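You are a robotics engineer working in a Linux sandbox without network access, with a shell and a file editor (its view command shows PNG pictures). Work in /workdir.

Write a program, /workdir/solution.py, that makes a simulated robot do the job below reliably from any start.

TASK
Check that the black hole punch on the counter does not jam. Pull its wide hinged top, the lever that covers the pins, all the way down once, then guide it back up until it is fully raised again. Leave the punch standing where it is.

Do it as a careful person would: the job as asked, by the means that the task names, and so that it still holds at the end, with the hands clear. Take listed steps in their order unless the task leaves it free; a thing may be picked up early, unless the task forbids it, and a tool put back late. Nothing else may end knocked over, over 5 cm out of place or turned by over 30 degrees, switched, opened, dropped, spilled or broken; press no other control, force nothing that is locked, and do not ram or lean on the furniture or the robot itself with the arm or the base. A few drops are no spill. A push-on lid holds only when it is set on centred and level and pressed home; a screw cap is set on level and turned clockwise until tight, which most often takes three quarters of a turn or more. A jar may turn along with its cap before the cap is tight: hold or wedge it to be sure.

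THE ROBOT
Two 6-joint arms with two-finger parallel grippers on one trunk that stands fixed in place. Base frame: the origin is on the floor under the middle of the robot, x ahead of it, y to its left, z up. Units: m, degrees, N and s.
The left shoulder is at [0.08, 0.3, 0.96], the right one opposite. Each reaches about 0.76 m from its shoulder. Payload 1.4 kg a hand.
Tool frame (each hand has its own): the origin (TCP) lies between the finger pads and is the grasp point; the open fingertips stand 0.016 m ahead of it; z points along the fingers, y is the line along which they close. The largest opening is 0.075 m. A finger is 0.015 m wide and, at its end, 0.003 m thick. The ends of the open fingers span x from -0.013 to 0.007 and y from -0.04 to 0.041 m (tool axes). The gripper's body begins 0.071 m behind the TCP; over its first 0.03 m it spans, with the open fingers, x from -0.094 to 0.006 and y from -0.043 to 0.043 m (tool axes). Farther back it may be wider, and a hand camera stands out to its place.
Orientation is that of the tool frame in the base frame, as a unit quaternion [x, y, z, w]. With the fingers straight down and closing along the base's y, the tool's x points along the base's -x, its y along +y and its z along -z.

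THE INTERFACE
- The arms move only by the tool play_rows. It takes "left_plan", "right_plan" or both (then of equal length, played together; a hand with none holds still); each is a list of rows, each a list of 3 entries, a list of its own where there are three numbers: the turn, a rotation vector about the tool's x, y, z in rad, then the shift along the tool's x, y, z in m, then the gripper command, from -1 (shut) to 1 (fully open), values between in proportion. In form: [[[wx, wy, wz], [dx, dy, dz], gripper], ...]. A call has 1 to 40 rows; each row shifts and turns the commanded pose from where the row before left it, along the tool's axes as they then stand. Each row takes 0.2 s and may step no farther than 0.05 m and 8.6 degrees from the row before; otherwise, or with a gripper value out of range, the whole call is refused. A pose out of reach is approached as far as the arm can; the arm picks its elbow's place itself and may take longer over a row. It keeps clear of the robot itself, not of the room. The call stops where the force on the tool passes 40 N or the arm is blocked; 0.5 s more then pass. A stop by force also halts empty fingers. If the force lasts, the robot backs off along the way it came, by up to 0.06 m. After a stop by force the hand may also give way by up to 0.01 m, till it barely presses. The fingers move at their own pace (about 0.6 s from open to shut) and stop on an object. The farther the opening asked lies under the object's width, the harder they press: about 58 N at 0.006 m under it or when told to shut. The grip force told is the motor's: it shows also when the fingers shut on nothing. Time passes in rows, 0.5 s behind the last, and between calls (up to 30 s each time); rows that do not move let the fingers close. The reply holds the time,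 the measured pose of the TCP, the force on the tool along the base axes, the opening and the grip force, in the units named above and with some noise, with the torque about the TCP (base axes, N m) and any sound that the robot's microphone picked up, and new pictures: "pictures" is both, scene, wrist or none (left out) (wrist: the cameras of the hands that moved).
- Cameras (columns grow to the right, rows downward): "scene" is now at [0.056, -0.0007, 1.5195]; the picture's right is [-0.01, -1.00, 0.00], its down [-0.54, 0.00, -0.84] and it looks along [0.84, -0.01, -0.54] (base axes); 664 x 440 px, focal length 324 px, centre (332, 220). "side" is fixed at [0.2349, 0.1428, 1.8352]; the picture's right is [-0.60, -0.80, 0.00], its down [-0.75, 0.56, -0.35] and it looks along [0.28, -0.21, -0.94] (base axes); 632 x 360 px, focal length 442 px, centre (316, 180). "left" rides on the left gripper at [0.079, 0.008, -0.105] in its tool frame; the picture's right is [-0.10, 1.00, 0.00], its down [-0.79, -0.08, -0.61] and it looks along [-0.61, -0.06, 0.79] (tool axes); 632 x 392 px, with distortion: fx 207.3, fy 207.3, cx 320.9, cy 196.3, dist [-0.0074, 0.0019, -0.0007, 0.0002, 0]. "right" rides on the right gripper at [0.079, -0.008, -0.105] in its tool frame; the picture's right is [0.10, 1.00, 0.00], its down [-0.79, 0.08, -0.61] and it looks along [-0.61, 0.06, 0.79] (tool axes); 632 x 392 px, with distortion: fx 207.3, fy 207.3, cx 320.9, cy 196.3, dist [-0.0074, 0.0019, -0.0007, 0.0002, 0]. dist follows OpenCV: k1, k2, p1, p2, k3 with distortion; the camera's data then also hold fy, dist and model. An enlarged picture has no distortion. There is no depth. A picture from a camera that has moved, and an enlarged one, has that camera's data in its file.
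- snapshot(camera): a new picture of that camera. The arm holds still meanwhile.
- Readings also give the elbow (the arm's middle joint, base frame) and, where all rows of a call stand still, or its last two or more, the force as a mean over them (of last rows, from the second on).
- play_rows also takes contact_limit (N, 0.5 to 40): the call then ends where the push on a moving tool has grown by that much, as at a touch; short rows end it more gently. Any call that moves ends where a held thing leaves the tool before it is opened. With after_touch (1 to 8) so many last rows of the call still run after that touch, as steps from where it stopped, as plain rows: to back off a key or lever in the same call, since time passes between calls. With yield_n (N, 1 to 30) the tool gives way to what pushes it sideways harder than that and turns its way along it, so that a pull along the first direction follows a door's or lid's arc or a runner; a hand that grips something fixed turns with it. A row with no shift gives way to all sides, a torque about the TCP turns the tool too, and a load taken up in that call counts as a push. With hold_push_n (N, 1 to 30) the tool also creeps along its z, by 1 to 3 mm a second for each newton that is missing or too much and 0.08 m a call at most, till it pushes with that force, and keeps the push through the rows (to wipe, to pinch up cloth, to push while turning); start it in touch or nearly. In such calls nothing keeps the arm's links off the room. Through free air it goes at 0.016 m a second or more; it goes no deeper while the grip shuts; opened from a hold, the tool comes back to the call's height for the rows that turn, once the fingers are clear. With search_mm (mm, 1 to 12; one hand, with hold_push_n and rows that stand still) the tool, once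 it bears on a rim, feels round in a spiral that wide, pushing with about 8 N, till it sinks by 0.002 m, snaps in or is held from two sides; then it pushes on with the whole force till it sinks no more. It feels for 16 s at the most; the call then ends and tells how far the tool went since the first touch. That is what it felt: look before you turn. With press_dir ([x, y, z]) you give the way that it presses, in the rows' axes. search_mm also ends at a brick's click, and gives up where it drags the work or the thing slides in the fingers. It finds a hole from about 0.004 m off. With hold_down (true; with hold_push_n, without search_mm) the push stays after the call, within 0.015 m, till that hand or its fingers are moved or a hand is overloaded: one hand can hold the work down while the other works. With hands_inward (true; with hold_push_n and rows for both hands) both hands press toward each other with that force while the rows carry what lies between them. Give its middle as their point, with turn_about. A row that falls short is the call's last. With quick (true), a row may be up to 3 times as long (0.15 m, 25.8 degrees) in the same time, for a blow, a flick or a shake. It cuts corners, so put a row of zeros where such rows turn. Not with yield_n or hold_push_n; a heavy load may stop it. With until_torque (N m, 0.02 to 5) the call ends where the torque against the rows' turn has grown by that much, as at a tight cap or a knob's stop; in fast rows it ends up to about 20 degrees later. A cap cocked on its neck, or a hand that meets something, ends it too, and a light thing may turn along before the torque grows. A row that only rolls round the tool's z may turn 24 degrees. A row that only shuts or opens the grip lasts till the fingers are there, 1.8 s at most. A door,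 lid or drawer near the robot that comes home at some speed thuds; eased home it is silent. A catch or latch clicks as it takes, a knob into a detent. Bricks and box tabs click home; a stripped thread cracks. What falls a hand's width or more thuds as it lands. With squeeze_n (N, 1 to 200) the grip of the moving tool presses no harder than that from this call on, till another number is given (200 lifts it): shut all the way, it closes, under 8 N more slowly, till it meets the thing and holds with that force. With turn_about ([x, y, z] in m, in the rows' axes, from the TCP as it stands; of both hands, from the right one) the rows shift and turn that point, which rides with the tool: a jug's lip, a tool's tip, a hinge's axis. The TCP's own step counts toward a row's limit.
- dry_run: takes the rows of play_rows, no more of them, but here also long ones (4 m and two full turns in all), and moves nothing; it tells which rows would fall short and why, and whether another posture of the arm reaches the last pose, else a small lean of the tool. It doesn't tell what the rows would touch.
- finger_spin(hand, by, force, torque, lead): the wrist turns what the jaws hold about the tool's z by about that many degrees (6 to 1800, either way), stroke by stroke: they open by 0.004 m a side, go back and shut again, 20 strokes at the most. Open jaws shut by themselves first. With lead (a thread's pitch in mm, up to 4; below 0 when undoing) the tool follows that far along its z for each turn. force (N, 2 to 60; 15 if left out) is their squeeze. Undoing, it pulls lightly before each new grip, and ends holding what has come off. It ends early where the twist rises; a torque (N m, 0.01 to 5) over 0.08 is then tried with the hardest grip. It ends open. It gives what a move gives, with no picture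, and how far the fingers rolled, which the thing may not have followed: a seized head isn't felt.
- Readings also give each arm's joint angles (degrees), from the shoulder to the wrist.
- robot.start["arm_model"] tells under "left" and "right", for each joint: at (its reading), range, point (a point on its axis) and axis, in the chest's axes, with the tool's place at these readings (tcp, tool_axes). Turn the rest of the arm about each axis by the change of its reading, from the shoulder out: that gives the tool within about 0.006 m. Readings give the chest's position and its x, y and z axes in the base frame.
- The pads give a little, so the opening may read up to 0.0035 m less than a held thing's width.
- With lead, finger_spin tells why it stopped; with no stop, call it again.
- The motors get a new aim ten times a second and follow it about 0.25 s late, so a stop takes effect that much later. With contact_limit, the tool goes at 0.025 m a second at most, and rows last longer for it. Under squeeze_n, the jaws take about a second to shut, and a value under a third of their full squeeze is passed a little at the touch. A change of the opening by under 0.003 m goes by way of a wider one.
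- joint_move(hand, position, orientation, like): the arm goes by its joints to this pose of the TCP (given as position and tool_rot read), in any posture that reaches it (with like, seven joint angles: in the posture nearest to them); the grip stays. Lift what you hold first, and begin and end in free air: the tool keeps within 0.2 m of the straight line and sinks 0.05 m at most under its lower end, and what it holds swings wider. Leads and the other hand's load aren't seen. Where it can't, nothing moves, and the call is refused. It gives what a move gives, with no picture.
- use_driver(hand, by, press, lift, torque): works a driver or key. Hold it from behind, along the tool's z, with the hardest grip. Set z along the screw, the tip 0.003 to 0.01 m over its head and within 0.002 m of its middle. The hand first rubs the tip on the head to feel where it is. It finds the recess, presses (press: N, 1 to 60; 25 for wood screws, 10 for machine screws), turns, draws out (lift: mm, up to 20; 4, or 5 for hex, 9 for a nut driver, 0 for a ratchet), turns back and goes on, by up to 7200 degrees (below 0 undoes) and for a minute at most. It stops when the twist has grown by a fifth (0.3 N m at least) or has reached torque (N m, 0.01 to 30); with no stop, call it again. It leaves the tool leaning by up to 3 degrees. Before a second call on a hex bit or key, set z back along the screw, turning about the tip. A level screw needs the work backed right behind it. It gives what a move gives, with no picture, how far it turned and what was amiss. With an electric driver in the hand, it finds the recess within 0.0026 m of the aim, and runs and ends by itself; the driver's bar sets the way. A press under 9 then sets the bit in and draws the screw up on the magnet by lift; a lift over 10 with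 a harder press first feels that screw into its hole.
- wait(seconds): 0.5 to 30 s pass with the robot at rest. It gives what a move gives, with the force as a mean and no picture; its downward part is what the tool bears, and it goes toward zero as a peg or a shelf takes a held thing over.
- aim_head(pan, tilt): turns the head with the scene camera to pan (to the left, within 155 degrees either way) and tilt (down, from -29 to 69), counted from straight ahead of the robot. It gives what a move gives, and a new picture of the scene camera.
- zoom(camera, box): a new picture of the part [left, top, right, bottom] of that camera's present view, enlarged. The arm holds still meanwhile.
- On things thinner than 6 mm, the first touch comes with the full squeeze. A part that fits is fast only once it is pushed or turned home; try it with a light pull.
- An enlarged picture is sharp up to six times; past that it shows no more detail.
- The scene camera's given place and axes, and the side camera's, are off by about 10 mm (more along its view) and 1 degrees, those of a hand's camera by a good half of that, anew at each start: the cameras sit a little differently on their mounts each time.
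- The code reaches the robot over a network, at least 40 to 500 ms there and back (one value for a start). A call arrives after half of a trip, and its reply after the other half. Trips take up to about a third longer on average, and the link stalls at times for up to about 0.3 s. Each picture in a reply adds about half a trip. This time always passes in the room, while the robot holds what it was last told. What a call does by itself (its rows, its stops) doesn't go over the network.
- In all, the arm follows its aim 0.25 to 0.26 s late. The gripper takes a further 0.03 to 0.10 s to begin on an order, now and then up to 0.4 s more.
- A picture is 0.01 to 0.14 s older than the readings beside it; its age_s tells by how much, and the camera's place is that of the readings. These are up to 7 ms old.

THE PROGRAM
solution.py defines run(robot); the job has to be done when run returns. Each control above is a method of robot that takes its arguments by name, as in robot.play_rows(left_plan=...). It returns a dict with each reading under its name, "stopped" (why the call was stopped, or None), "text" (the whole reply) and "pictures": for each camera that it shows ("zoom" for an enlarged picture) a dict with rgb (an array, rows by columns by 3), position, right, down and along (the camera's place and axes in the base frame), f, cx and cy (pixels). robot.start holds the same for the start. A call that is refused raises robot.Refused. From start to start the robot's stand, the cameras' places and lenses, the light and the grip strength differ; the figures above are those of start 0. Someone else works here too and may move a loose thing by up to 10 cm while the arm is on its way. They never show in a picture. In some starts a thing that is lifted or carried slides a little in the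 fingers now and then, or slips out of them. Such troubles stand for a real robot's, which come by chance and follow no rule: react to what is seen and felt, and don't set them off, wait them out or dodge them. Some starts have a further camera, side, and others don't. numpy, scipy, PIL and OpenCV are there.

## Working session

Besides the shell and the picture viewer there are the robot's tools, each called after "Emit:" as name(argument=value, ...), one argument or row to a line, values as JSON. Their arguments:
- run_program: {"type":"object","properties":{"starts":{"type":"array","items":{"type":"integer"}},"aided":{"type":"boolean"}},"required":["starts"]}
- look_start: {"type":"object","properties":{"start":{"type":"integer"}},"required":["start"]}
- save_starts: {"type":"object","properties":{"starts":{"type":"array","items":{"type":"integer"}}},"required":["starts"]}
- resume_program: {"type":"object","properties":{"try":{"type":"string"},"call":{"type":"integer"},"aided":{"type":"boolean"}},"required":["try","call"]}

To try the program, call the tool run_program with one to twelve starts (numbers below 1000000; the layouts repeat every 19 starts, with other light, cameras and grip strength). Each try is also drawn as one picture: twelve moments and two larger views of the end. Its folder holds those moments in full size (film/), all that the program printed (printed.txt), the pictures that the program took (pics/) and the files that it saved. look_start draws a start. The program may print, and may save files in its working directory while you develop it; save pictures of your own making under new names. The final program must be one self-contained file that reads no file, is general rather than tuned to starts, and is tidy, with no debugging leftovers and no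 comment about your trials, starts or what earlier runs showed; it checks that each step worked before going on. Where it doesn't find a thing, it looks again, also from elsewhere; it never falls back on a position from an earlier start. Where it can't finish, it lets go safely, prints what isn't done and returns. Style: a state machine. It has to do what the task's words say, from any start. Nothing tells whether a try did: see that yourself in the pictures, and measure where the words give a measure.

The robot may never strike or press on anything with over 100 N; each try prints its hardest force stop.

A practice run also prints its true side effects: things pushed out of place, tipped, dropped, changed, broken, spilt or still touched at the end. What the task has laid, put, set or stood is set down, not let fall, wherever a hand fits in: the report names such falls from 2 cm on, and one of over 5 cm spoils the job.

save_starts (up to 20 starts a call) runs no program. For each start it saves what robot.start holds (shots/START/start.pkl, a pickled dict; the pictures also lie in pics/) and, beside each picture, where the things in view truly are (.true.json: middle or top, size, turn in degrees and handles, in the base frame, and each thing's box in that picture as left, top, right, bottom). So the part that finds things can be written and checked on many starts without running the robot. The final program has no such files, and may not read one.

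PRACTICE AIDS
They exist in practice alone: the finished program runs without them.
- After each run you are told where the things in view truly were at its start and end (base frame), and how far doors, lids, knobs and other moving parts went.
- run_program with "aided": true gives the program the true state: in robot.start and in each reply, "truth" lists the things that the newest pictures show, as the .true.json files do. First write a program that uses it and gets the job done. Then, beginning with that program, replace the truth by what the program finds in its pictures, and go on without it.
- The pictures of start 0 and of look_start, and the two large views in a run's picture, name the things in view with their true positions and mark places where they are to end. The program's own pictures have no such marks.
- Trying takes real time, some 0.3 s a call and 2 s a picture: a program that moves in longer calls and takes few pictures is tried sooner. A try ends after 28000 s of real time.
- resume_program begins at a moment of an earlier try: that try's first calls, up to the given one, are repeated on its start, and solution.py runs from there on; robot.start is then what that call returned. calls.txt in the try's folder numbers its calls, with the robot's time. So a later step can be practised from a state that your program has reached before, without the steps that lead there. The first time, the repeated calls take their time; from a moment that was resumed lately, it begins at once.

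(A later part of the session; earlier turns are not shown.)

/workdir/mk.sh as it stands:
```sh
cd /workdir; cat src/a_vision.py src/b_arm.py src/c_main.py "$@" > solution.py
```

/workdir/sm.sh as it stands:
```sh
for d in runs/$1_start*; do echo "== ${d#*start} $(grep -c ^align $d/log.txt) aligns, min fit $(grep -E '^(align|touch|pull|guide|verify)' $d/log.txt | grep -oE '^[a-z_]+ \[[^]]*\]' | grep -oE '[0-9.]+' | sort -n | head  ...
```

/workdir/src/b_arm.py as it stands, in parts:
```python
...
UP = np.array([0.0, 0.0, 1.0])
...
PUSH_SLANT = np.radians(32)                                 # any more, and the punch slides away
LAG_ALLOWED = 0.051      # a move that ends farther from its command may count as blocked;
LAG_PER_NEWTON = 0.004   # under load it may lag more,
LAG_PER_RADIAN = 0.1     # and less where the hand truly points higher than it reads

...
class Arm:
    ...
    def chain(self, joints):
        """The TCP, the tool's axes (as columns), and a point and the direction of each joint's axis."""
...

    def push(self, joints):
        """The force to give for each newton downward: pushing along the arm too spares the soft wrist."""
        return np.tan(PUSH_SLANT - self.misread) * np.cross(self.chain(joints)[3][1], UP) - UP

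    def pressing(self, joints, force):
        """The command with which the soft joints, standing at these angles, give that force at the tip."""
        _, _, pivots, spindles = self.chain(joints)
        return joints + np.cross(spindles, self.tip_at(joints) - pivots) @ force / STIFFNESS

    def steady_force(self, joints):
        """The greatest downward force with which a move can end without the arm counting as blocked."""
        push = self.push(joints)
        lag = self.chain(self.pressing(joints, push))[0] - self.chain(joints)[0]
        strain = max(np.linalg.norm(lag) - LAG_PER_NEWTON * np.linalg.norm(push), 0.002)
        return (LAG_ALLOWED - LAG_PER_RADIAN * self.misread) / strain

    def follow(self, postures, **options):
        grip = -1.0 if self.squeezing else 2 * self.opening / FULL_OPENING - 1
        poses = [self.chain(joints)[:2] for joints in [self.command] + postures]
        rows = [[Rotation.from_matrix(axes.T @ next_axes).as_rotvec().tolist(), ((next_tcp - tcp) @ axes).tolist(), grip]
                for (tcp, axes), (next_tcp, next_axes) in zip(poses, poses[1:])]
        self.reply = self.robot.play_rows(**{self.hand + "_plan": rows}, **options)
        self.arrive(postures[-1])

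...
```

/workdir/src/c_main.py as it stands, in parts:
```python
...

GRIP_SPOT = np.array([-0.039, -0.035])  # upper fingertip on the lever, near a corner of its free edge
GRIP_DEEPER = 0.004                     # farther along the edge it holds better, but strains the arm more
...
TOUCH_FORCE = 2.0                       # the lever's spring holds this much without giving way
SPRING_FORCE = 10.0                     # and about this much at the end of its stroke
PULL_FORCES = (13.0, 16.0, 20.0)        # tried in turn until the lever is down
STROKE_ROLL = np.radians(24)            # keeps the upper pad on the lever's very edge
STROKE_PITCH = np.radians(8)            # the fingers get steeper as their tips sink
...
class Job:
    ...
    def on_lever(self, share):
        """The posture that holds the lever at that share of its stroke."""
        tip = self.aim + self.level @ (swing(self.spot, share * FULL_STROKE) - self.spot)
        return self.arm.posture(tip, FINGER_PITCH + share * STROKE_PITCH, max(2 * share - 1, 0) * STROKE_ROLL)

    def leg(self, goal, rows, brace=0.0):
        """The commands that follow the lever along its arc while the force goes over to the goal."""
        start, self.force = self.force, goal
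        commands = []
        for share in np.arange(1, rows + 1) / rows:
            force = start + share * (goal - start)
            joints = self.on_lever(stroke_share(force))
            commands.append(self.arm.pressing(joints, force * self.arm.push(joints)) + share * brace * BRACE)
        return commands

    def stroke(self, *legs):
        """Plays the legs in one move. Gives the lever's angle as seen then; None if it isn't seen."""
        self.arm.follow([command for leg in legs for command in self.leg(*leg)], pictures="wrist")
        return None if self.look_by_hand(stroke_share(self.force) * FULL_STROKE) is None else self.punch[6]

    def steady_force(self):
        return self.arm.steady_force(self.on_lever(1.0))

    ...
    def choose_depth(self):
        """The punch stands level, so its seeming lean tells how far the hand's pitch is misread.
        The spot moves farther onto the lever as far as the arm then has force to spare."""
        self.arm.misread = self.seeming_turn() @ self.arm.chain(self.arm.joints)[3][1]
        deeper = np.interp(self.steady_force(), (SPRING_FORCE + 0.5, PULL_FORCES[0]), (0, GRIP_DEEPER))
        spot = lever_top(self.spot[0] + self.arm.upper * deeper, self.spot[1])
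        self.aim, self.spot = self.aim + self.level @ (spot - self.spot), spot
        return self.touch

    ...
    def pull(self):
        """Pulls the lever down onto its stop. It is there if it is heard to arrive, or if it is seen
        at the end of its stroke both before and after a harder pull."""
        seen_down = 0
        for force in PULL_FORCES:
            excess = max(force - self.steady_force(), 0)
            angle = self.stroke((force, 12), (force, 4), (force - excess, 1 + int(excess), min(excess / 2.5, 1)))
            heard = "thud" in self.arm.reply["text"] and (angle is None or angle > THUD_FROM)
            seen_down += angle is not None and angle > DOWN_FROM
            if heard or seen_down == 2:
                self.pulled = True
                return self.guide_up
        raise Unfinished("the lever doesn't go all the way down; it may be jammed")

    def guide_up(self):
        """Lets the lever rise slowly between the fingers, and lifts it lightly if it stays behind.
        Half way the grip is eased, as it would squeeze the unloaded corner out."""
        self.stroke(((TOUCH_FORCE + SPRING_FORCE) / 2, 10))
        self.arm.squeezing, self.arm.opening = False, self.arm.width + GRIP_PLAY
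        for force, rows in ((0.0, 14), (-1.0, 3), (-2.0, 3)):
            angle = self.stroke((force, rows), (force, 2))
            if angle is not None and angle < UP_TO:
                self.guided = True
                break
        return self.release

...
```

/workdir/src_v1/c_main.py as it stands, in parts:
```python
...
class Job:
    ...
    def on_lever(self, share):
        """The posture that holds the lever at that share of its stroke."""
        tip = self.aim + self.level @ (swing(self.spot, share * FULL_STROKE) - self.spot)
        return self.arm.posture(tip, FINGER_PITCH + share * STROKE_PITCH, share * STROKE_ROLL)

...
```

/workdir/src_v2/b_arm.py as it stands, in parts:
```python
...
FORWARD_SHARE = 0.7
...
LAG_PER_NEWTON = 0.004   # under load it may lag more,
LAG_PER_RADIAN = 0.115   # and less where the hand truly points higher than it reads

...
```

Emit:
run_program(
  starts=[1,2,4,10,13,1023,1030],
  aided=true,
)

```text
start 1: the program ran to its end; ended at 55 s after 18 calls; force stops 0; side effects: none; picture: runs/033_start1/film.png
truly, at the start (base frame, m): hole punch lever middle [0.72, 0.02, 0.968], turned to -0.0 degrees (shut 0.0, open 16.0); kitchen scale tare button middle [0.672, -0.275, 0.929], slid to -0.0 (shut 0.0, open 0.002); marker pen middle [0.698, 0.38, 0.919], turned -20.0 degrees; button middle [0.698, -0.5, 0.912], turned 0.0 degrees; kitchen scale middle [0.758, -0.22, 0.919], turned -90.0 degrees; hole punch middle [0.72, 0.03, 0.929], turned 0.0 degrees; wire handle middle [0.82, 0.228, 0.935], turned to 0.0 degrees (shut 0.0, open 155.0); clip jaw middle [0.834, 0.246, 0.935], turned to -0.0 degrees (shut 0.0, open 38.0)
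truly, at the end (base frame, m): hole punch lever middle [0.726, 0.026, 0.968], turned to -0.0 degrees (shut 0.0, open 16.0); kitchen scale tare button middle [0.672, -0.275, 0.929], slid to -0.0 (shut 0.0, open 0.002); marker pen middle [0.698, 0.38, 0.919], turned -20.0 degrees; button middle [0.698, -0.5, 0.912], turned 0.0 degrees; kitchen scale middle [0.758, -0.22, 0.919], turned -90.0 degrees; hole punch middle [0.727, 0.037, 0.929], turned -6.0 degrees; wire handle middle [0.82, 0.228, 0.935], turned to 0.0 degrees (shut 0.0, open 155.0); clip jaw middle [0.834, 0.246, 0.935], turned to -0.0 degrees (shut 0.0, open 38.0)
truly, parts that move: hole punch lever turns from 0 (shut) to 16 (open) degrees: -0 at the start, -0 to 16 on the way, -0 at the end; kitchen scale tare button slides from 0 (shut) to 2 (open) mm: -0 at the start, -0 to -0 on the way, -0 at the end; wire handle turns from 0 (shut) to 155 (open) degrees: 0 at the start, 0 to 0 on the way, 0 at the end; clip jaw turns from 0 (shut) to 38 (open) degrees: -0 at the start, -0 to -0 on the way, -0 at the end; wire handle turns from 0 (shut) to 155 (open) degrees: 0 at the start, 0 to 0 on the way, 0 at the end; wire handle turns from 0 (shut) to 155 (open) degrees: 0 at the start, 0 to 0 on the way, 0 at the end
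The lever went all the way down and is fully raised again: the punch does not jam.

start 2: the program ran to its end; ended at 46 s after 16 calls; force stops 0; side effects: none; picture: runs/033_start2/film.png
truly, at the start (base frame, m): hole punch lever middle [0.67, -0.03, 0.968], turned to -0.0 degrees (shut 0.0, open 16.0); kitchen scale tare button middle [0.622, -0.325, 0.929], slid to -0.0 (shut 0.0, open 0.002); marker pen middle [0.648, 0.33, 0.919], turned -20.0 degrees; kitchen scale middle [0.708, -0.27, 0.919], turned -90.0 degrees; button middle [0.648, -0.55, 0.912], turned 0.0 degrees; wire handle middle [0.77, 0.178, 0.935], turned to 0.0 degrees (shut 0.0, open 155.0); backing card middle [0.678, 0.58, 0.91], turned -85.0 degrees; hole punch middle [0.67, -0.02, 0.929], turned 0.0 degrees; clip jaw middle [0.784, 0.196, 0.935], turned to -0.0 degrees (shut 0.0, open 38.0); binder clip middle [0.791, 0.194, 0.935], turned 80.0 degrees; wire handle middle [0.805, 0.172, 0.935], turned to 0.0 degrees (shut 0.0, open 155.0); top right counter drawer middle [0.774, -0.493, 0.778], slid to 0.0 (shut 0.0, open 0.475)
truly, at the end (base frame, m): hole punch lever middle [0.673, -0.028, 0.968], turned to -0.0 degrees (shut 0.0, open 16.0); kitchen scale tare button middle [0.622, -0.325, 0.929], slid to -0.0 (shut 0.0, open 0.002); marker pen middle [0.648, 0.33, 0.919], turned -20.0 degrees; kitchen scale middle [0.708, -0.27, 0.919], turned -90.0 degrees; button middle [0.648, -0.55, 0.912], turned 0.0 degrees; wire handle middle [0.77, 0.178, 0.935], turned to 0.0 degrees (shut 0.0, open 155.0); backing card middle [0.678, 0.58, 0.91], turned -85.0 degrees; clip jaw middle [0.784, 0.196, 0.935], turned to -0.0 degrees (shut 0.0, open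 38.0); hole punch middle [0.674, -0.017, 0.929], turned -3.0 degrees; binder clip middle [0.791, 0.194, 0.935], turned 80.0 degrees; wire handle middle [0.805, 0.172, 0.935], turned to 0.0 degrees (shut 0.0, open 155.0)
truly, parts that move: hole punch lever turns from 0 (shut) to 16 (open) degrees: -0 at the start, -0 to 16 on the way, -0 at the end; kitchen scale tare button slides from 0 (shut) to 2 (open) mm: -0 at the start, -0 to -0 on the way, -0 at the end; wire handle turns from 0 (shut) to 155 (open) degrees: 0 at the start, 0 to 0 on the way, 0 at the end; clip jaw turns from 0 (shut) to 38 (open) degrees: -0 at the start, -0 to -0 on the way, -0 at the end; wire handle turns from 0 (shut) to 155 (open) degrees: 0 at the start, 0 to 0 on the way, 0 at the end; top right counter drawer slides from 0 (shut) to 475 (open) mm: 0 at the start, 0 to 0 on the way, 0 at the end
The lever went all the way down and is fully raised again: the punch does not jam.

start 4: the program ran to its end; ended at 53 s after 18 calls; force stops 0; side effects: none; picture: runs/033_start4/film.png
truly, at the start (base frame, m): hole punch lever middle [0.72, 0.02, 0.968], turned to -0.0 degrees (shut 0.0, open 16.0); kitchen scale tare button middle [0.672, -0.275, 0.929], slid to -0.0 (shut 0.0, open 0.002); marker pen middle [0.698, 0.38, 0.919], turned -20.0 degrees; button middle [0.698, -0.5, 0.912], turned 0.0 degrees; kitchen scale middle [0.758, -0.22, 0.919], turned -90.0 degrees; hole punch middle [0.72, 0.03, 0.929], turned 0.0 degrees; wire handle middle [0.82, 0.228, 0.935], turned to 0.0 degrees (shut 0.0, open 155.0); clip jaw middle [0.834, 0.246, 0.935], turned to -0.0 degrees (shut 0.0, open 38.0)
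truly, at the end (base frame, m): hole punch lever middle [0.724, 0.024, 0.968], turned to -0.0 degrees (shut 0.0, open 16.0); kitchen scale tare button middle [0.672, -0.275, 0.929], slid to -0.0 (shut 0.0, open 0.002); marker pen middle [0.698, 0.38, 0.919], turned -20.0 degrees; button middle [0.698, -0.5, 0.912], turned 0.0 degrees; kitchen scale middle [0.758, -0.22, 0.919], turned -90.0 degrees; hole punch middle [0.725, 0.035, 0.929], turned -3.0 degrees; wire handle middle [0.82, 0.228, 0.935], turned to 0.0 degrees (shut 0.0, open 155.0); clip jaw middle [0.834, 0.246, 0.935], turned to -0.0 degrees (shut 0.0, open 38.0)
truly, parts that move: hole punch lever turns from 0 (shut) to 16 (open) degrees: -0 at the start, -0 to 16 on the way, -0 at the end; kitchen scale tare button slides from 0 (shut) to 2 (open) mm: -0 at the start, -0 to -0 on the way, -0 at the end; wire handle turns from 0 (shut) to 155 (open) degrees: 0 at the start, 0 to 0 on the way, 0 at the end; clip jaw turns from 0 (shut) to 38 (open) degrees: -0 at the start, -0 to -0 on the way, -0 at the end; wire handle turns from 0 (shut) to 155 (open) degrees: 0 at the start, 0 to 0 on the way, 0 at the end; wire handle turns from 0 (shut) to 155 (open) degrees: 0 at the start, 0 to 0 on the way, 0 at the end
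The lever went all the way down and is fully raised again: the punch does not jam.

start 10: the program ran to its end; ended at 52 s after 18 calls; force stops 0; side effects: none; picture: runs/033_start10/film.png
truly, at the start (base frame, m): hole punch lever middle [0.72, 0.02, 0.968], turned to -0.0 degrees (shut 0.0, open 16.0); kitchen scale tare button middle [0.672, -0.275, 0.929], slid to -0.0 (shut 0.0, open 0.002); marker pen middle [0.698, 0.38, 0.919], turned -20.0 degrees; button middle [0.698, -0.5, 0.912], turned 0.0 degrees; kitchen scale middle [0.758, -0.22, 0.919], turned -90.0 degrees; hole punch middle [0.72, 0.03, 0.929], turned 0.0 degrees; wire handle middle [0.82, 0.228, 0.935], turned to 0.0 degrees (shut 0.0, open 155.0); clip jaw middle [0.834, 0.246, 0.935], turned to -0.0 degrees (shut 0.0, open 38.0)
truly, at the end (base frame, m): hole punch lever middle [0.724, 0.024, 0.968], turned to -0.0 degrees (shut 0.0, open 16.0); kitchen scale tare button middle [0.672, -0.275, 0.929], slid to -0.0 (shut 0.0, open 0.002); marker pen middle [0.698, 0.38, 0.919], turned -20.0 degrees; button middle [0.698, -0.5, 0.912], turned 0.0 degrees; kitchen scale middle [0.758, -0.22, 0.919], turned -90.0 degrees; hole punch middle [0.724, 0.034, 0.929], turned -3.0 degrees; wire handle middle [0.82, 0.228, 0.935], turned to 0.0 degrees (shut 0.0, open 155.0); clip jaw middle [0.834, 0.246, 0.935], turned to -0.0 degrees (shut 0.0, open 38.0)
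truly, parts that move: hole punch lever turns from 0 (shut) to 16 (open) degrees: -0 at the start, -0 to 12 on the way, -0 at the end; kitchen scale tare button slides from 0 (shut) to 2 (open) mm: -0 at the start, -0 to -0 on the way, -0 at the end; wire handle turns from 0 (shut) to 155 (open) degrees: 0 at the start, 0 to 0 on the way, 0 at the end; clip jaw turns from 0 (shut) to 38 (open) degrees: -0 at the start, -0 to -0 on the way, -0 at the end; wire handle turns from 0 (shut) to 155 (open) degrees: 0 at the start, 0 to 0 on the way, 0 at the end; wire handle turns from 0 (shut) to 155 (open) degrees: 0 at the start, 0 to 0 on the way, 0 at the end
The lever went all the way down and is fully raised again: the punch does not jam.

start 13: the program ran to its end; ended at 54 s after 16 calls; force stops 0; side effects: none; picture: runs/033_start13/film.png
truly, at the start (base frame, m): hole punch lever middle [0.72, 0.02, 0.968], turned to -0.0 degrees (shut 0.0, open 16.0); marker pen middle [0.698, 0.38, 0.919], turned -20.0 degrees; button middle [0.698, -0.5, 0.912], turned 0.0 degrees; kitchen scale middle [0.758, -0.22, 0.919], turned -90.0 degrees; hole punch middle [0.72, 0.03, 0.929], turned 0.0 degrees; wire handle middle [0.82, 0.228, 0.935], turned to 0.0 degrees (shut 0.0, open 155.0); clip jaw middle [0.834, 0.246, 0.935], turned to -0.0 degrees (shut 0.0, open 38.0)
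truly, at the end (base frame, m): hole punch lever middle [0.722, 0.022, 0.968], turned to -0.0 degrees (shut 0.0, open 16.0); kitchen scale tare button middle [0.672, -0.275, 0.929], slid to -0.0 (shut 0.0, open 0.002); marker pen middle [0.698, 0.38, 0.919], turned -20.0 degrees; button middle [0.698, -0.5, 0.912], turned 0.0 degrees; kitchen scale middle [0.758, -0.22, 0.919], turned -90.0 degrees; hole punch middle [0.723, 0.032, 0.929], turned -1.0 degrees; wire handle middle [0.82, 0.228, 0.935], turned to 0.0 degrees (shut 0.0, open 155.0); clip jaw middle [0.834, 0.246, 0.935], turned to -0.0 degrees (shut 0.0, open 38.0)
truly, parts that move: hole punch lever turns from 0 (shut) to 16 (open) degrees: -0 at the start, -0 to 15.3 on the way, -0 at the end; wire handle turns from 0 (shut) to 155 (open) degrees: 0 at the start, 0 to 0 on the way, 0 at the end; clip jaw turns from 0 (shut) to 38 (open) degrees: -0 at the start, -0 to -0 on the way, -0 at the end; wire handle turns from 0 (shut) to 155 (open) degrees: 0 at the start, 0 to 0 on the way, 0 at the end; wire handle turns from 0 (shut) to 155 (open) degrees: 0 at the start, 0 to 0 on the way, 0 at the end; kitchen scale tare button slides from 0 (shut) to 2 (open) mm: -0 at the start, -0 to -0 on the way, -0 at the end
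The lever went all the way down and is fully raised again: the punch does not jam.

start 1023: the program ran to its end; ended at 49 s after 16 calls; force stops 0; side effects: none; picture: runs/033_start1023/film.png
truly, at the start (base frame, m): hole punch lever middle [0.72, 0.02, 0.968], turned to -0.0 degrees (shut 0.0, open 16.0); kitchen scale tare button middle [0.672, -0.275, 0.929], slid to -0.0 (shut 0.0, open 0.002); marker pen middle [0.698, 0.38, 0.919], turned -20.0 degrees; button middle [0.698, -0.5, 0.912], turned 0.0 degrees; kitchen scale middle [0.758, -0.22, 0.919], turned -90.0 degrees; hole punch middle [0.72, 0.03, 0.929], turned 0.0 degrees; wire handle middle [0.82, 0.228, 0.935], turned to 0.0 degrees (shut 0.0, open 155.0); clip jaw middle [0.834, 0.246, 0.935], turned to -0.0 degrees (shut 0.0, open 38.0)
truly, at the end (base frame, m): hole punch lever middle [0.723, 0.022, 0.968], turned to -0.0 degrees (shut 0.0, open 16.0); kitchen scale tare button middle [0.672, -0.275, 0.929], slid to -0.0 (shut 0.0, open 0.002); marker pen middle [0.698, 0.38, 0.919], turned -20.0 degrees; kitchen scale middle [0.758, -0.22, 0.919], turned -90.0 degrees; button middle [0.698, -0.5, 0.912], turned 0.0 degrees; hole punch middle [0.723, 0.033, 0.929], turned -2.0 degrees; wire handle middle [0.82, 0.228, 0.935], turned to 0.0 degrees (shut 0.0, open 155.0); clip jaw middle [0.834, 0.246, 0.935], turned to -0.0 degrees (shut 0.0, open 38.0)
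truly, parts that move: hole punch lever turns from 0 (shut) to 16 (open) degrees: -0 at the start, -0 to 13.4 on the way, -0 at the end; kitchen scale tare button slides from 0 (shut) to 2 (open) mm: -0 at the start, -0 to -0 on the way, -0 at the end; wire handle turns from 0 (shut) to 155 (open) degrees: 0 at the start, 0 to 0 on the way, 0 at the end; clip jaw turns from 0 (shut) to 38 (open) degrees: -0 at the start, -0 to -0 on the way, -0 at the end; wire handle turns from 0 (shut) to 155 (open) degrees: 0 at the start, 0 to 0 on the way, 0 at the end; wire handle turns from 0 (shut) to 155 (open) degrees: 0 at the start, 0 to 0 on the way, 0 at the end
The lever went all the way down and is fully raised again: the punch does not jam.

start 1030: the program ran to its end; ended at 52 s after 16 calls; force stops 0; side effects: none; picture: runs/033_start1030/film.png
truly, at the start (base frame, m): hole punch lever middle [0.72, 0.02, 0.968], turned to -0.0 degrees (shut 0.0, open 16.0); kitchen scale tare button middle [0.672, -0.275, 0.929], slid to -0.0 (shut 0.0, open 0.002); marker pen middle [0.698, 0.38, 0.919], turned -20.0 degrees; button middle [0.698, -0.5, 0.912], turned 0.0 degrees; kitchen scale middle [0.758, -0.22, 0.919], turned -90.0 degrees; hole punch middle [0.72, 0.03, 0.929], turned 0.0 degrees; wire handle middle [0.82, 0.228, 0.935], turned to 0.0 degrees (shut 0.0, open 155.0); clip jaw middle [0.834, 0.246, 0.935], turned to -0.0 degrees (shut 0.0, open 38.0)
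truly, at the end (base frame, m): hole punch lever middle [0.723, 0.023, 0.968], turned to -0.0 degrees (shut 0.0, open 16.0); kitchen scale tare button middle [0.672, -0.275, 0.929], slid to -0.0 (shut 0.0, open 0.002); marker pen middle [0.698, 0.38, 0.919], turned -20.0 degrees; button middle [0.698, -0.5, 0.912], turned 0.0 degrees; kitchen scale middle [0.758, -0.22, 0.919], turned -90.0 degrees; hole punch middle [0.723, 0.033, 0.929], turned -2.0 degrees; wire handle middle [0.82, 0.228, 0.935], turned to 0.0 degrees (shut 0.0, open 155.0); clip jaw middle [0.834, 0.246, 0.935], turned to -0.0 degrees (shut 0.0, open 38.0)
truly, parts that move: hole punch lever turns from 0 (shut) to 16 (open) degrees: -0 at the start, -0 to 16 on the way, -0 at the end; kitchen scale tare button slides from 0 (shut) to 2 (open) mm: -0 at the start, -0 to -0 on the way, -0 at the end; wire handle turns from 0 (shut) to 155 (open) degrees: 0 at the start, 0 to 0 on the way, 0 at the end; clip jaw turns from 0 (shut) to 38 (open) degrees: -0 at the start, -0 to -0 on the way, -0 at the end; wire handle turns from 0 (shut) to 155 (open) degrees: 0 at the start, 0 to 0 on the way, 0 at the end; wire handle turns from 0 (shut) to 155 (open) degrees: 0 at the start, 0 to 0 on the way, 0 at the end
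The lever went all the way down and is fully raised again: the punch does not jam.
```

```bash
cd /workdir && bash sm.sh 033
```

```text
== 1 3 aligns, min fit 0.9, zoom 0.99
x -35.0 touch [-4.5 4.4 5.5] seen -0.3 -0.0  tilt [0.2 -4.7 0.8] dz 19  touch [0.4 -0.2 5.3] seen 0.3 -0.0  tilt [-0.3 -4.7 0.1] dz 20  grip w 0.0198 pull seen 17.3 16.0 F13.0 Fm 11.4 ex 67 pos 113 w 0.0216 THUD slip [-1.6 0. ]  guide_up seen 4.0 4.3  w 0.0173 slip [-7.5 3.6]  guide_up seen -0.1 -0.0  w 0.0209 slip [-3.8 -4.3] 
== 10 3 aligns, min fit 0.93, zoom 0.99
x -39.0 touch [-0.5 3.3 4.5] seen -0.4 -0.0  tilt [-0.6 3.5 -0.8] dz -17  touch [0.2 -2.1 5.1] seen -0.2 0.0  tilt [-0.6 3.5 -1. ] dz -17  grip w 0.0189 pull seen 11.7 12.0 F8.8 Fm 11.0 ex 42 pos 86 w 0.0211 THUD slip [1.6 1. ]  guide_up seen 5.8 5.8  w 0.0182 slip [-0.9 3.7]  guide_up seen -0.3 -0.0  w 0.0221 slip [-2.3 -0.1] 
== 1023 3 aligns, min fit 0.93, zoom 1.0
x -39.0 touch [0.2 -0.4 4.5] seen -0.3 -0.0  tilt [-1.8 3.7 1.8] dz -13  grip w 0.0185 pull seen 14.3 13.4 F9.3 Fm 12.6 ex 37 pos 88 w 0.0209 THUD slip [3.3 2.9]  guide_up seen 5.2 5.2  w 0.0184 slip [-0.3 7. ]  guide_up seen 0.1 -0.0  w 0.0223 slip [0.3 2.1] 
== 1030 3 aligns, min fit 0.92, zoom 1.0
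x -36.2 touch [-1.2 0.8 4. ] seen -0.0 0.1  tilt [-1.6 -0.4 0.5] dz 3  grip w 0.0194 pull seen 14.9 16.0 F11.5 Fm 15.2 ex 40 pos 101 w 0.0227 THUD slip [-1.5 2.6]  guide_up seen 4.3 4.4  w 0.0189 slip [-4.9 6.7]  guide_up seen -0.1 -0.0  w 0.0242 slip [-4. 1.4] 
== 13 3 aligns, min fit 0.95, zoom 1.0
x -39.0 touch [1.5 0.1 5.1] seen -0.0 -0.0  tilt [0.1 2.4 -2.9] dz -17  grip w 0.0181 pull seen 14.9 15.3 F9.1 Fm 11.7 ex 39 pos 85 w 0.019 THUD slip [-1.4 4.2]  guide_up seen 5.0 4.8  w 0.0178 slip [-2.2 7.4]  guide_up seen 0.3 -0.0  w 0.0208 slip [-2.2 3.6] 
== 2 3 aligns, min fit 0.94, zoom 0.99
x -35.0 touch [-2.5 1.2 3.5] seen -0.2 -0.0  tilt [-1. 3.7 -0.3] dz -17  grip w 0.0201 pull seen 15.4 16.0 F13.0 Fm 12.2 ex 45 pos 94 w 0.0229 THUD slip [-1.9 3.2]  guide_up seen 4.6 4.8  w 0.0205 slip [-4.2 4.6]  guide_up seen -0.3 -0.0  w 0.0245 slip [-0.5 3.8] 
== 4 3 aligns, min fit 0.92, zoom 0.99
x -36.3 touch [-3.5 3.8 3.8] seen -0.0 -0.0  tilt [-1.7 -0.5 0.7] dz 3  touch [-1.8 1.7 4.1] seen -0.0 -0.0  tilt [-1.5 -0.4 1. ] dz 3  grip w 0.0199 pull seen 16.6 16.0 F11.3 Fm 14.6 ex 42 pos 101 w 0.0224 THUD slip [0. 2.7]  guide_up seen 4.6 4.3  w 0.0188 slip [-4.7 7.2]  guide_up seen -0.2 -0.0  w 0.0216 slip [-5.2 1.1] 
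```

```bash
cd /workdir && python - <<'E'
import re
p='src/b_arm.py';s=open(p).read()
s=re.sub(r"PUSH_SLANT = .*\n","FORWARD_SHARE, MOST_FORWARD = 0.75, 7.5                     # any more, and the punch slides away\n",s)
s=s.replace("LAG_ALLOWED = 0.051 ","LAG_ALLOWED = 0.043 ")
s=s.replace("LAG_PER_RADIAN = 0.1   ","LAG_PER_RADIAN = 0.11  ")
old=s[s.index("    def push(self, joints):"):s.index("    def pressing(self")]
new='''    def push(self, joints, force):
        """That downward force together with a push along the arm, which spares the soft wrist."""
        return min(FORWARD_SHARE * force, MOST_FORWARD) * np.cross(self.chain(joints)[3][1], UP) - force * UP

'''
s=s.replace(old,new)
old=s[s.index("    def steady_force(self, joints):"):s.index("    def follow(self")]
new='''    def steady_force(self, joints):
        """The greatest downward force with which a move can end without the arm counting as blocked."""
        forces, strains = np.arange(0, 21, 2), []
        for push in (self.push(joints, force) for force in forces):
            lag = self.chain(self.pressing(joints, push))[0] - self.chain(joints)[0]
            strains.append(np.linalg.norm(lag) - LAG_PER_NEWTON * np.linalg.norm(push))
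        return np.interp(LAG_ALLOWED - LAG_PER_RADIAN * self.misread, np.maximum.accumulate(strains), forces)

'''
s=s.replace(old,new)
open(p,'w').write(s)
p='src/c_main.py';s=open(p).read()
s=s.replace("force * self.arm.push(joints))","self.arm.push(joints, force))")
s=s.replace("[-0.039, -0.035]","[-0.039, -0.036]")
s=s.replace("PULL_FORCES = (13.0, 16.0, 20.0)        # tried in turn until the lever is down\n","PULL_FORCES = (13.5, 16.0, 19.0)        # tried in turn until the lever is down\nHOLD_FORCE = 11.5                       # keeps it there\n")
s=s.replace("(SPRING_FORCE + 0.5, PULL_FORCES[0])","(SPRING_FORCE + 0.3, HOLD_FORCE)")
s=s.replace("        return self.arm.steady_force(self.on_lever(1.0))","        return min(self.arm.steady_force(self.on_lever(1.0)), HOLD_FORCE)")
s=s.replace('''        seen_down = 0
        for force in PULL_FORCES:
            excess = max(force - self.steady_force(), 0)
            angle = self.stroke((force, 12), (force, 4), (force - excess, 1 + int(excess), min(excess / 2.5, 1)))
''','''        steady, seen_down = self.steady_force(), 0
        for force in PULL_FORCES:
            angle = self.stroke((force, 12), (force, 4), (steady, 1 + int(force - steady), min(HOLD_FORCE - steady, 1)))
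''')
open(p,'w').write(s)
E
bash mk.sh devlog.py; python -c "import solution"
```

```text
(no output)
```

Emit:
run_program(
  starts=[1,2,4,10,13,16,1023],
  aided=true,
)

```text
start 1: the program ran to its end; ended at 53 s after 17 calls; force stops 0; side effects: none; picture: runs/034_start1/film.png
truly, at the start (base frame, m): hole punch lever middle [0.72, 0.02, 0.968], turned to -0.0 degrees (shut 0.0, open 16.0); kitchen scale tare button middle [0.672, -0.275, 0.929], slid to -0.0 (shut 0.0, open 0.002); marker pen middle [0.698, 0.38, 0.919], turned -20.0 degrees; button middle [0.698, -0.5, 0.912], turned 0.0 degrees; kitchen scale middle [0.758, -0.22, 0.919], turned -90.0 degrees; hole punch middle [0.72, 0.03, 0.929], turned 0.0 degrees; wire handle middle [0.82, 0.228, 0.935], turned to 0.0 degrees (shut 0.0, open 155.0); clip jaw middle [0.834, 0.246, 0.935], turned to -0.0 degrees (shut 0.0, open 38.0)
truly, at the end (base frame, m): hole punch lever middle [0.725, 0.025, 0.968], turned to -0.0 degrees (shut 0.0, open 16.0); kitchen scale tare button middle [0.672, -0.275, 0.929], slid to -0.0 (shut 0.0, open 0.002); marker pen middle [0.698, 0.38, 0.919], turned -20.0 degrees; button middle [0.698, -0.5, 0.912], turned 0.0 degrees; kitchen scale middle [0.758, -0.22, 0.919], turned -90.0 degrees; hole punch middle [0.725, 0.035, 0.929], turned -3.0 degrees; wire handle middle [0.82, 0.228, 0.935], turned to 0.0 degrees (shut 0.0, open 155.0); clip jaw middle [0.834, 0.246, 0.935], turned to -0.0 degrees (shut 0.0, open 38.0)
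truly, parts that move: hole punch lever turns from 0 (shut) to 16 (open) degrees: -0 at the start, -0 to 16 on the way, -0 at the end; kitchen scale tare button slides from 0 (shut) to 2 (open) mm: -0 at the start, -0 to -0 on the way, -0 at the end; wire handle turns from 0 (shut) to 155 (open) degrees: 0 at the start, 0 to 0 on the way, 0 at the end; clip jaw turns from 0 (shut) to 38 (open) degrees: -0 at the start, -0 to -0 on the way, -0 at the end; wire handle turns from 0 (shut) to 155 (open) degrees: 0 at the start, 0 to 0 on the way, 0 at the end; wire handle turns from 0 (shut) to 155 (open) degrees: 0 at the start, 0 to 0 on the way, 0 at the end
The lever went all the way down and is fully raised again: the punch does not jam.

start 2: the program ran to its end; ended at 51 s after 18 calls; force stops 0; side effects: none; picture: runs/034_start2/film.png
truly, at the start (base frame, m): hole punch lever middle [0.67, -0.03, 0.968], turned to -0.0 degrees (shut 0.0, open 16.0); kitchen scale tare button middle [0.622, -0.325, 0.929], slid to -0.0 (shut 0.0, open 0.002); marker pen middle [0.648, 0.33, 0.919], turned -20.0 degrees; kitchen scale middle [0.708, -0.27, 0.919], turned -90.0 degrees; button middle [0.648, -0.55, 0.912], turned 0.0 degrees; wire handle middle [0.77, 0.178, 0.935], turned to 0.0 degrees (shut 0.0, open 155.0); backing card middle [0.678, 0.58, 0.91], turned -85.0 degrees; hole punch middle [0.67, -0.02, 0.929], turned 0.0 degrees; clip jaw middle [0.784, 0.196, 0.935], turned to -0.0 degrees (shut 0.0, open 38.0); binder clip middle [0.791, 0.194, 0.935], turned 80.0 degrees; wire handle middle [0.805, 0.172, 0.935], turned to 0.0 degrees (shut 0.0, open 155.0); top right counter drawer middle [0.774, -0.493, 0.778], slid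 to 0.0 (shut 0.0, open 0.475)
truly, at the end (base frame, m): hole punch lever middle [0.683, -0.023, 0.968], turned to -0.0 degrees (shut 0.0, open 16.0); kitchen scale tare button middle [0.622, -0.325, 0.929], slid to -0.0 (shut 0.0, open 0.002); marker pen middle [0.648, 0.33, 0.919], turned -20.0 degrees; kitchen scale middle [0.708, -0.27, 0.919], turned -90.0 degrees; button middle [0.648, -0.55, 0.912], turned 0.0 degrees; wire handle middle [0.77, 0.178, 0.935], turned to 0.0 degrees (shut 0.0, open 155.0); backing card middle [0.678, 0.58, 0.91], turned -85.0 degrees; clip jaw middle [0.784, 0.196, 0.935], turned to -0.0 degrees (shut 0.0, open 38.0); binder clip middle [0.791, 0.194, 0.935], turned 80.0 degrees; hole punch middle [0.685, -0.012, 0.929], turned -10.0 degrees; wire handle middle [0.805, 0.172, 0.935], turned to 0.0 degrees (shut 0.0, open 155.0)
truly, parts that move: hole punch lever turns from 0 (shut) to 16 (open) degrees: -0 at the start, -0 to 14.9 on the way, -0 at the end; kitchen scale tare button slides from 0 (shut) to 2 (open) mm: -0 at the start, -0 to -0 on the way, -0 at the end; wire handle turns from 0 (shut) to 155 (open) degrees: 0 at the start, 0 to 0 on the way, 0 at the end; clip jaw turns from 0 (shut) to 38 (open) degrees: -0 at the start, -0 to -0 on the way, -0 at the end; wire handle turns from 0 (shut) to 155 (open) degrees: 0 at the start, 0 to 0 on the way, 0 at the end; top right counter drawer slides from 0 (shut) to 475 (open) mm: 0 at the start, 0 to 0 on the way, 0 at the end
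The lever went all the way down and is fully raised again: the punch does not jam.

start 4: the program ran to its end; ended at 58 s after 20 calls; force stops 0; side effects: none; picture: runs/034_start4/film.png
truly, at the start (base frame, m): hole punch lever middle [0.72, 0.02, 0.968], turned to -0.0 degrees (shut 0.0, open 16.0); kitchen scale tare button middle [0.672, -0.275, 0.929], slid to -0.0 (shut 0.0, open 0.002); marker pen middle [0.698, 0.38, 0.919], turned -20.0 degrees; button middle [0.698, -0.5, 0.912], turned 0.0 degrees; kitchen scale middle [0.758, -0.22, 0.919], turned -90.0 degrees; hole punch middle [0.72, 0.03, 0.929], turned 0.0 degrees; wire handle middle [0.82, 0.228, 0.935], turned to 0.0 degrees (shut 0.0, open 155.0); clip jaw middle [0.834, 0.246, 0.935], turned to -0.0 degrees (shut 0.0, open 38.0)
truly, at the end (base frame, m): hole punch lever middle [0.725, 0.025, 0.968], turned to -0.0 degrees (shut 0.0, open 16.0); kitchen scale tare button middle [0.672, -0.275, 0.929], slid to -0.0 (shut 0.0, open 0.002); marker pen middle [0.698, 0.38, 0.919], turned -20.0 degrees; button middle [0.698, -0.5, 0.912], turned 0.0 degrees; kitchen scale middle [0.758, -0.22, 0.919], turned -90.0 degrees; hole punch middle [0.726, 0.035, 0.929], turned -5.0 degrees; wire handle middle [0.82, 0.228, 0.935], turned to 0.0 degrees (shut 0.0, open 155.0); clip jaw middle [0.834, 0.246, 0.935], turned to -0.0 degrees (shut 0.0, open 38.0)
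truly, parts that move: hole punch lever turns from 0 (shut) to 16 (open) degrees: -0 at the start, -0 to 15.9 on the way, -0 at the end; kitchen scale tare button slides from 0 (shut) to 2 (open) mm: -0 at the start, -0 to -0 on the way, -0 at the end; wire handle turns from 0 (shut) to 155 (open) degrees: 0 at the start, 0 to 0 on the way, 0 at the end; clip jaw turns from 0 (shut) to 38 (open) degrees: -0 at the start, -0 to -0 on the way, -0 at the end; wire handle turns from 0 (shut) to 155 (open) degrees: 0 at the start, 0 to 0 on the way, 0 at the end; wire handle turns from 0 (shut) to 155 (open) degrees: 0 at the start, 0 to 0 on the way, 0 at the end
The lever went all the way down and is fully raised again: the punch does not jam.

start 10: the program ran to its end; ended at 47 s after 16 calls; force stops 0; side effects: none; picture: runs/034_start10/film.png
truly, at the start (base frame, m): hole punch lever middle [0.72, 0.02, 0.968], turned to -0.0 degrees (shut 0.0, open 16.0); kitchen scale tare button middle [0.672, -0.275, 0.929], slid to -0.0 (shut 0.0, open 0.002); marker pen middle [0.698, 0.38, 0.919], turned -20.0 degrees; button middle [0.698, -0.5, 0.912], turned 0.0 degrees; kitchen scale middle [0.758, -0.22, 0.919], turned -90.0 degrees; hole punch middle [0.72, 0.03, 0.929], turned 0.0 degrees; wire handle middle [0.82, 0.228, 0.935], turned to 0.0 degrees (shut 0.0, open 155.0); clip jaw middle [0.834, 0.246, 0.935], turned to -0.0 degrees (shut 0.0, open 38.0)
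truly, at the end (base frame, m): hole punch lever middle [0.727, 0.027, 0.968], turned to -0.0 degrees (shut 0.0, open 16.0); kitchen scale tare button middle [0.672, -0.275, 0.929], slid to -0.0 (shut 0.0, open 0.002); marker pen middle [0.698, 0.38, 0.919], turned -20.0 degrees; button middle [0.698, -0.5, 0.912], turned 0.0 degrees; kitchen scale middle [0.758, -0.22, 0.919], turned -90.0 degrees; hole punch middle [0.728, 0.038, 0.929], turned -7.0 degrees; wire handle middle [0.82, 0.228, 0.935], turned to 0.0 degrees (shut 0.0, open 155.0); clip jaw middle [0.834, 0.246, 0.935], turned to -0.0 degrees (shut 0.0, open 38.0)
truly, parts that move: hole punch lever turns from 0 (shut) to 16 (open) degrees: -0 at the start, -0 to 14.5 on the way, -0 at the end; kitchen scale tare button slides from 0 (shut) to 2 (open) mm: -0 at the start, -0 to -0 on the way, -0 at the end; wire handle turns from 0 (shut) to 155 (open) degrees: 0 at the start, 0 to 0 on the way, 0 at the end; clip jaw turns from 0 (shut) to 38 (open) degrees: -0 at the start, -0 to -0 on the way, -0 at the end; wire handle turns from 0 (shut) to 155 (open) degrees: 0 at the start, 0 to 0 on the way, 0 at the end; wire handle turns from 0 (shut) to 155 (open) degrees: 0 at the start, 0 to 0 on the way, 0 at the end
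The lever went all the way down and is fully raised again: the punch does not jam.

start 13: the program ran to its end; ended at 56 s after 17 calls; force stops 0; side effects: none; picture: runs/034_start13/film.png
truly, at the start (base frame, m): hole punch lever middle [0.72, 0.02, 0.968], turned to -0.0 degrees (shut 0.0, open 16.0); marker pen middle [0.698, 0.38, 0.919], turned -20.0 degrees; button middle [0.698, -0.5, 0.912], turned 0.0 degrees; kitchen scale middle [0.758, -0.22, 0.919], turned -90.0 degrees; hole punch middle [0.72, 0.03, 0.929], turned 0.0 degrees; wire handle middle [0.82, 0.228, 0.935], turned to 0.0 degrees (shut 0.0, open 155.0); clip jaw middle [0.834, 0.246, 0.935], turned to -0.0 degrees (shut 0.0, open 38.0)
truly, at the end (base frame, m): hole punch lever middle [0.727, 0.024, 0.968], turned to -0.0 degrees (shut 0.0, open 16.0); kitchen scale tare button middle [0.672, -0.275, 0.929], slid to -0.0 (shut 0.0, open 0.002); marker pen middle [0.698, 0.38, 0.919], turned -20.0 degrees; button middle [0.698, -0.5, 0.912], turned 0.0 degrees; kitchen scale middle [0.758, -0.22, 0.919], turned -90.0 degrees; hole punch middle [0.727, 0.035, 0.929], turned -4.0 degrees; wire handle middle [0.82, 0.228, 0.935], turned to 0.0 degrees (shut 0.0, open 155.0); clip jaw middle [0.834, 0.246, 0.935], turned to -0.0 degrees (shut 0.0, open 38.0)
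truly, parts that move: hole punch lever turns from 0 (shut) to 16 (open) degrees: -0 at the start, -0 to 16 on the way, -0 at the end; wire handle turns from 0 (shut) to 155 (open) degrees: 0 at the start, 0 to 0 on the way, 0 at the end; clip jaw turns from 0 (shut) to 38 (open) degrees: -0 at the start, -0 to -0 on the way, -0 at the end; wire handle turns from 0 (shut) to 155 (open) degrees: 0 at the start, 0 to 0 on the way, 0 at the end; wire handle turns from 0 (shut) to 155 (open) degrees: 0 at the start, 0 to 0 on the way, 0 at the end; kitchen scale tare button slides from 0 (shut) to 2 (open) mm: -0 at the start, -0 to -0 on the way, -0 at the end
The lever went all the way down and is fully raised again: the punch does not jam.

start 16: the program ran to its end; ended at 54 s after 16 calls; force stops 0; side effects: none; picture: runs/034_start16/film.png
truly, at the start (base frame, m): hole punch lever middle [0.72, 0.02, 0.968], turned to -0.0 degrees (shut 0.0, open 16.0); kitchen scale tare button middle [0.672, -0.275, 0.929], slid to -0.0 (shut 0.0, open 0.002); marker pen middle [0.698, 0.38, 0.919], turned -20.0 degrees; button middle [0.698, -0.5, 0.912], turned 0.0 degrees; kitchen scale middle [0.758, -0.22, 0.919], turned -90.0 degrees; hole punch middle [0.72, 0.03, 0.929], turned 0.0 degrees; clip jaw middle [0.834, 0.246, 0.935], turned to -0.0 degrees (shut 0.0, open 38.0)
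truly, at the end (base frame, m): hole punch lever middle [0.723, 0.023, 0.968], turned to -0.0 degrees (shut 0.0, open 16.0); kitchen scale tare button middle [0.672, -0.275, 0.929], slid to -0.0 (shut 0.0, open 0.002); marker pen middle [0.698, 0.38, 0.919], turned -20.0 degrees; button middle [0.698, -0.5, 0.912], turned 0.0 degrees; kitchen scale middle [0.758, -0.22, 0.919], turned -90.0 degrees; hole punch middle [0.724, 0.033, 0.929], turned -3.0 degrees; wire handle middle [0.82, 0.228, 0.935], turned to 0.0 degrees (shut 0.0, open 155.0); clip jaw middle [0.834, 0.246, 0.935], turned to -0.0 degrees (shut 0.0, open 38.0)
truly, parts that move: hole punch lever turns from 0 (shut) to 16 (open) degrees: -0 at the start, -0 to 15.8 on the way, -0 at the end; kitchen scale tare button slides from 0 (shut) to 2 (open) mm: -0 at the start, -0 to -0 on the way, -0 at the end; clip jaw turns from 0 (shut) to 38 (open) degrees: -0 at the start, -0 to -0 on the way, -0 at the end; wire handle turns from 0 (shut) to 155 (open) degrees: 0 at the start, 0 to 0 on the way, 0 at the end; wire handle turns from 0 (shut) to 155 (open) degrees: 0 at the start, 0 to 0 on the way, 0 at the end; wire handle turns from 0 (shut) to 155 (open) degrees: 0 at the start, 0 to 0 on the way, 0 at the end
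The lever went all the way down and is fully raised again: the punch does not jam.

start 1023: the program ran to its end; ended at 49 s after 16 calls; force stops 0; side effects: none; picture: runs/034_start1023/film.png
truly, at the start (base frame, m): hole punch lever middle [0.72, 0.02, 0.968], turned to -0.0 degrees (shut 0.0, open 16.0); kitchen scale tare button middle [0.672, -0.275, 0.929], slid to -0.0 (shut 0.0, open 0.002); marker pen middle [0.698, 0.38, 0.919], turned -20.0 degrees; button middle [0.698, -0.5, 0.912], turned 0.0 degrees; kitchen scale middle [0.758, -0.22, 0.919], turned -90.0 degrees; hole punch middle [0.72, 0.03, 0.929], turned 0.0 degrees; wire handle middle [0.82, 0.228, 0.935], turned to 0.0 degrees (shut 0.0, open 155.0); clip jaw middle [0.834, 0.246, 0.935], turned to -0.0 degrees (shut 0.0, open 38.0)
truly, at the end (base frame, m): hole punch lever middle [0.725, 0.025, 0.968], turned to -0.0 degrees (shut 0.0, open 16.0); kitchen scale tare button middle [0.672, -0.275, 0.929], slid to -0.0 (shut 0.0, open 0.002); marker pen middle [0.698, 0.38, 0.919], turned -20.0 degrees; button middle [0.698, -0.5, 0.912], turned 0.0 degrees; kitchen scale middle [0.758, -0.22, 0.919], turned -90.0 degrees; hole punch middle [0.726, 0.035, 0.929], turned -4.0 degrees; wire handle middle [0.82, 0.228, 0.935], turned to 0.0 degrees (shut 0.0, open 155.0); clip jaw middle [0.834, 0.246, 0.935], turned to -0.0 degrees (shut 0.0, open 38.0)
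truly, parts that move: hole punch lever turns from 0 (shut) to 16 (open) degrees: -0 at the start, -0 to 15.5 on the way, -0 at the end; kitchen scale tare button slides from 0 (shut) to 2 (open) mm: -0 at the start, -0 to -0 on the way, -0 at the end; wire handle turns from 0 (shut) to 155 (open) degrees: 0 at the start, 0 to 0 on the way, 0 at the end; clip jaw turns from 0 (shut) to 38 (open) degrees: -0 at the start, -0 to -0 on the way, -0 at the end; wire handle turns from 0 (shut) to 155 (open) degrees: 0 at the start, 0 to 0 on the way, 0 at the end; wire handle turns from 0 (shut) to 155 (open) degrees: 0 at the start, 0 to 0 on the way, 0 at the end
The lever went all the way down and is fully raised again: the punch does not jam.
```

```bash
cd /workdir && bash sm.sh 034
```

```text
== 1 2 aligns, min fit 0.91, zoom 1.0
x -35.0 touch [-4.5 -1.5 5. ] seen 0.5 -0.0  tilt [-0.3 -4.7 -0.2] dz 20  touch [1.5 2.3 3.6] seen 0.7 0.6  tilt [-0.1 -4.7 0.3] dz 20  grip w 0.0216 pull seen 15.4 16.0 F11.2 Fm 12.9 ex 52 pos 103 w 0.0241 THUD slip [0.1 4.3]  guide_up seen 5.2 5.1  w 0.0202 slip [-3.5 7.9]  guide_up seen 0.2 -0.0  w 0.0238 slip [-2.5 2.3] 
== 10 3 aligns, min fit 0.9, zoom 0.99
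x -38.9 touch [2.8 -0.4 4.3] seen 0.4 0.7  tilt [-0.6 3.5 -0.9] dz -17  grip w 0.0192 pull seen 13.4 14.5 F10.0 Fm 11.3 ex 43 pos 88 w 0.0227 THUD slip [2.1 0.9]  guide_up seen 4.9 4.9  w 0.0182 slip [-0.3 3.2]  guide_up seen -0.5 -0.0  w 0.0221 slip [-1.9 -6.8] 
== 1023 3 aligns, min fit 0.91, zoom 1.0
x -38.1 touch [0.2 2.1 3.9] seen -0.3 -0.0  tilt [-1.8 3.8 1.9] dz -13  grip w 0.0179 pull seen 15.9 15.5 F10.3 Fm 11.5 ex 43 pos 89 w 0.0201 THUD slip [0.9 3.9]  guide_up seen 4.3 4.3  w 0.0172 slip [-2.7 7.5]  guide_up seen -0.2 -0.0  w 0.0213 slip [-3.4 1.6] 
== 13 4 aligns, min fit 0.95, zoom 1.0
x -38.4 touch [0.7 -2.4 5. ] seen -0.1 -0.0  tilt [0.4 2.4 -2.7] dz -17  grip w 0.0194 pull seen 17.2 16.0 F10.1 Fm 13.1 ex 34 pos 87 w 0.0202 THUD slip [0.1 0.4]  guide_up seen 5.0 4.8  w 0.0178 slip [-1.7 2.7]  guide_up seen -0.0 -0.0  w 0.021 slip [-3.2 -8.5] 
== 16 3 aligns, min fit 0.93, zoom 1.0
x -38.4 touch [-1.7 -0.9 4.3] seen -0.2 -0.0  tilt [-1.6 4.1 2.3] dz -13  grip w 0.017 pull seen 16.9 15.8 F10.3 Fm 17.4 ex 17 pos 86 w 0.019 THUD slip [-0.8 0.7]  guide_up seen 4.0 3.8  w 0.0165 slip [-3.7 4. ]  guide_up seen -0.0 -0.0  w 0.0205 slip [-3.3 -2.4] 
== 2 3 aligns, min fit 0.94, zoom 0.99
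x -35.0 touch [-3. 0.6 3.7] seen -0.2 -0.0  tilt [-0.9 3.7 -0.2] dz -17  touch [1.1 1.7 3.6] seen -0.2 -0.0  tilt [-1. 3.7 -0.3] dz -17  grip w 0.0223 pull seen 13.5 14.9 F11.5 Fm 10.5 ex 41 pos 83 w 0.0251 THUD slip [-0.4 2.9]  guide_up seen 3.5 3.3  w 0.0195 slip [-2.6 3.5]  guide_up seen 0.1 -0.0  w 0.0236 slip [1.6 -10.8] 
== 4 3 aligns, min fit 0.93, zoom 0.98
x -35.8 touch [-2.5 4.1 3.5] seen -0.1 -0.0  tilt [-1.6 -0.5 0.8] dz 3  touch [-1.1 3.3 3.9] seen -0.1 0.0  tilt [-1.5 -0.4 1. ] dz 3  touch [-1.1 0.6 4.3] seen -0.2 -0.0  tilt [-1.3 -0.3 1.2] dz 3  grip w 0.0196 pull seen 15.5 15.9 F10.9 Fm 12.3 ex 46 pos 95 w 0.0213 THUD slip [-2.6 0.9]  guide_up seen 6.4 6.4  w 0.0176 slip [-5.1 3.3]  guide_up seen 0.1 -0.0  w 0.0207 slip [-3.6 -5.9] 
```

```bash
cd /workdir && python - <<'E'
import re
p='src/b_arm.py';s=open(p).read()
s=s.replace("FORWARD_SHARE, MOST_FORWARD = 0.75, 7.5 ","FORWARD_SHARE, MOST_FORWARD = 0.72, 7.8 ")
s=s.replace("LAG_ALLOWED = 0.043 ","LAG_ALLOWED = 0.044 ")
open(p,'w').write(s)
p='src/c_main.py';s=open(p).read()
s=s.replace("[-0.039, -0.036]","[-0.039, -0.037]")
s=s.replace("max(2 * share - 1, 0) * STROKE_ROLL)","share * STROKE_ROLL)")
s=s.replace("self.stroke(((TOUCH_FORCE + SPRING_FORCE) / 2, 10))","self.stroke((LIGHT_FORCE, 14))")
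s=s.replace("((0.0, 14), (-1.0, 3)","((0.0, 10), (-1.0, 3)")
s=s.replace("Half way the grip is eased","Near the top the grip is eased")
s=s.replace("HOLD_FORCE = 11.5                       # keeps it there\n","HOLD_FORCE = 11.5                       # keeps it there\nLIGHT_FORCE = 4.5                       # keeps it a little under the top\n")
s=s.replace("deeper = np.interp(self.steady_force(), (SPRING_FORCE + 0.3, HOLD_FORCE), (0, GRIP_DEEPER))","deeper = np.interp(np.degrees(self.arm.misread), (-4, 2), (GRIP_DEEPER, 0))")
s=s.replace("The spot moves farther onto the lever as far as the arm then has force to spare.","Fingers that are steeper than they read tend to slide out, so they take a deeper hold.")
open(p,'w').write(s)
E
bash mk.sh devlog.py; python -c "import solution"
```

```text
(no output)
```

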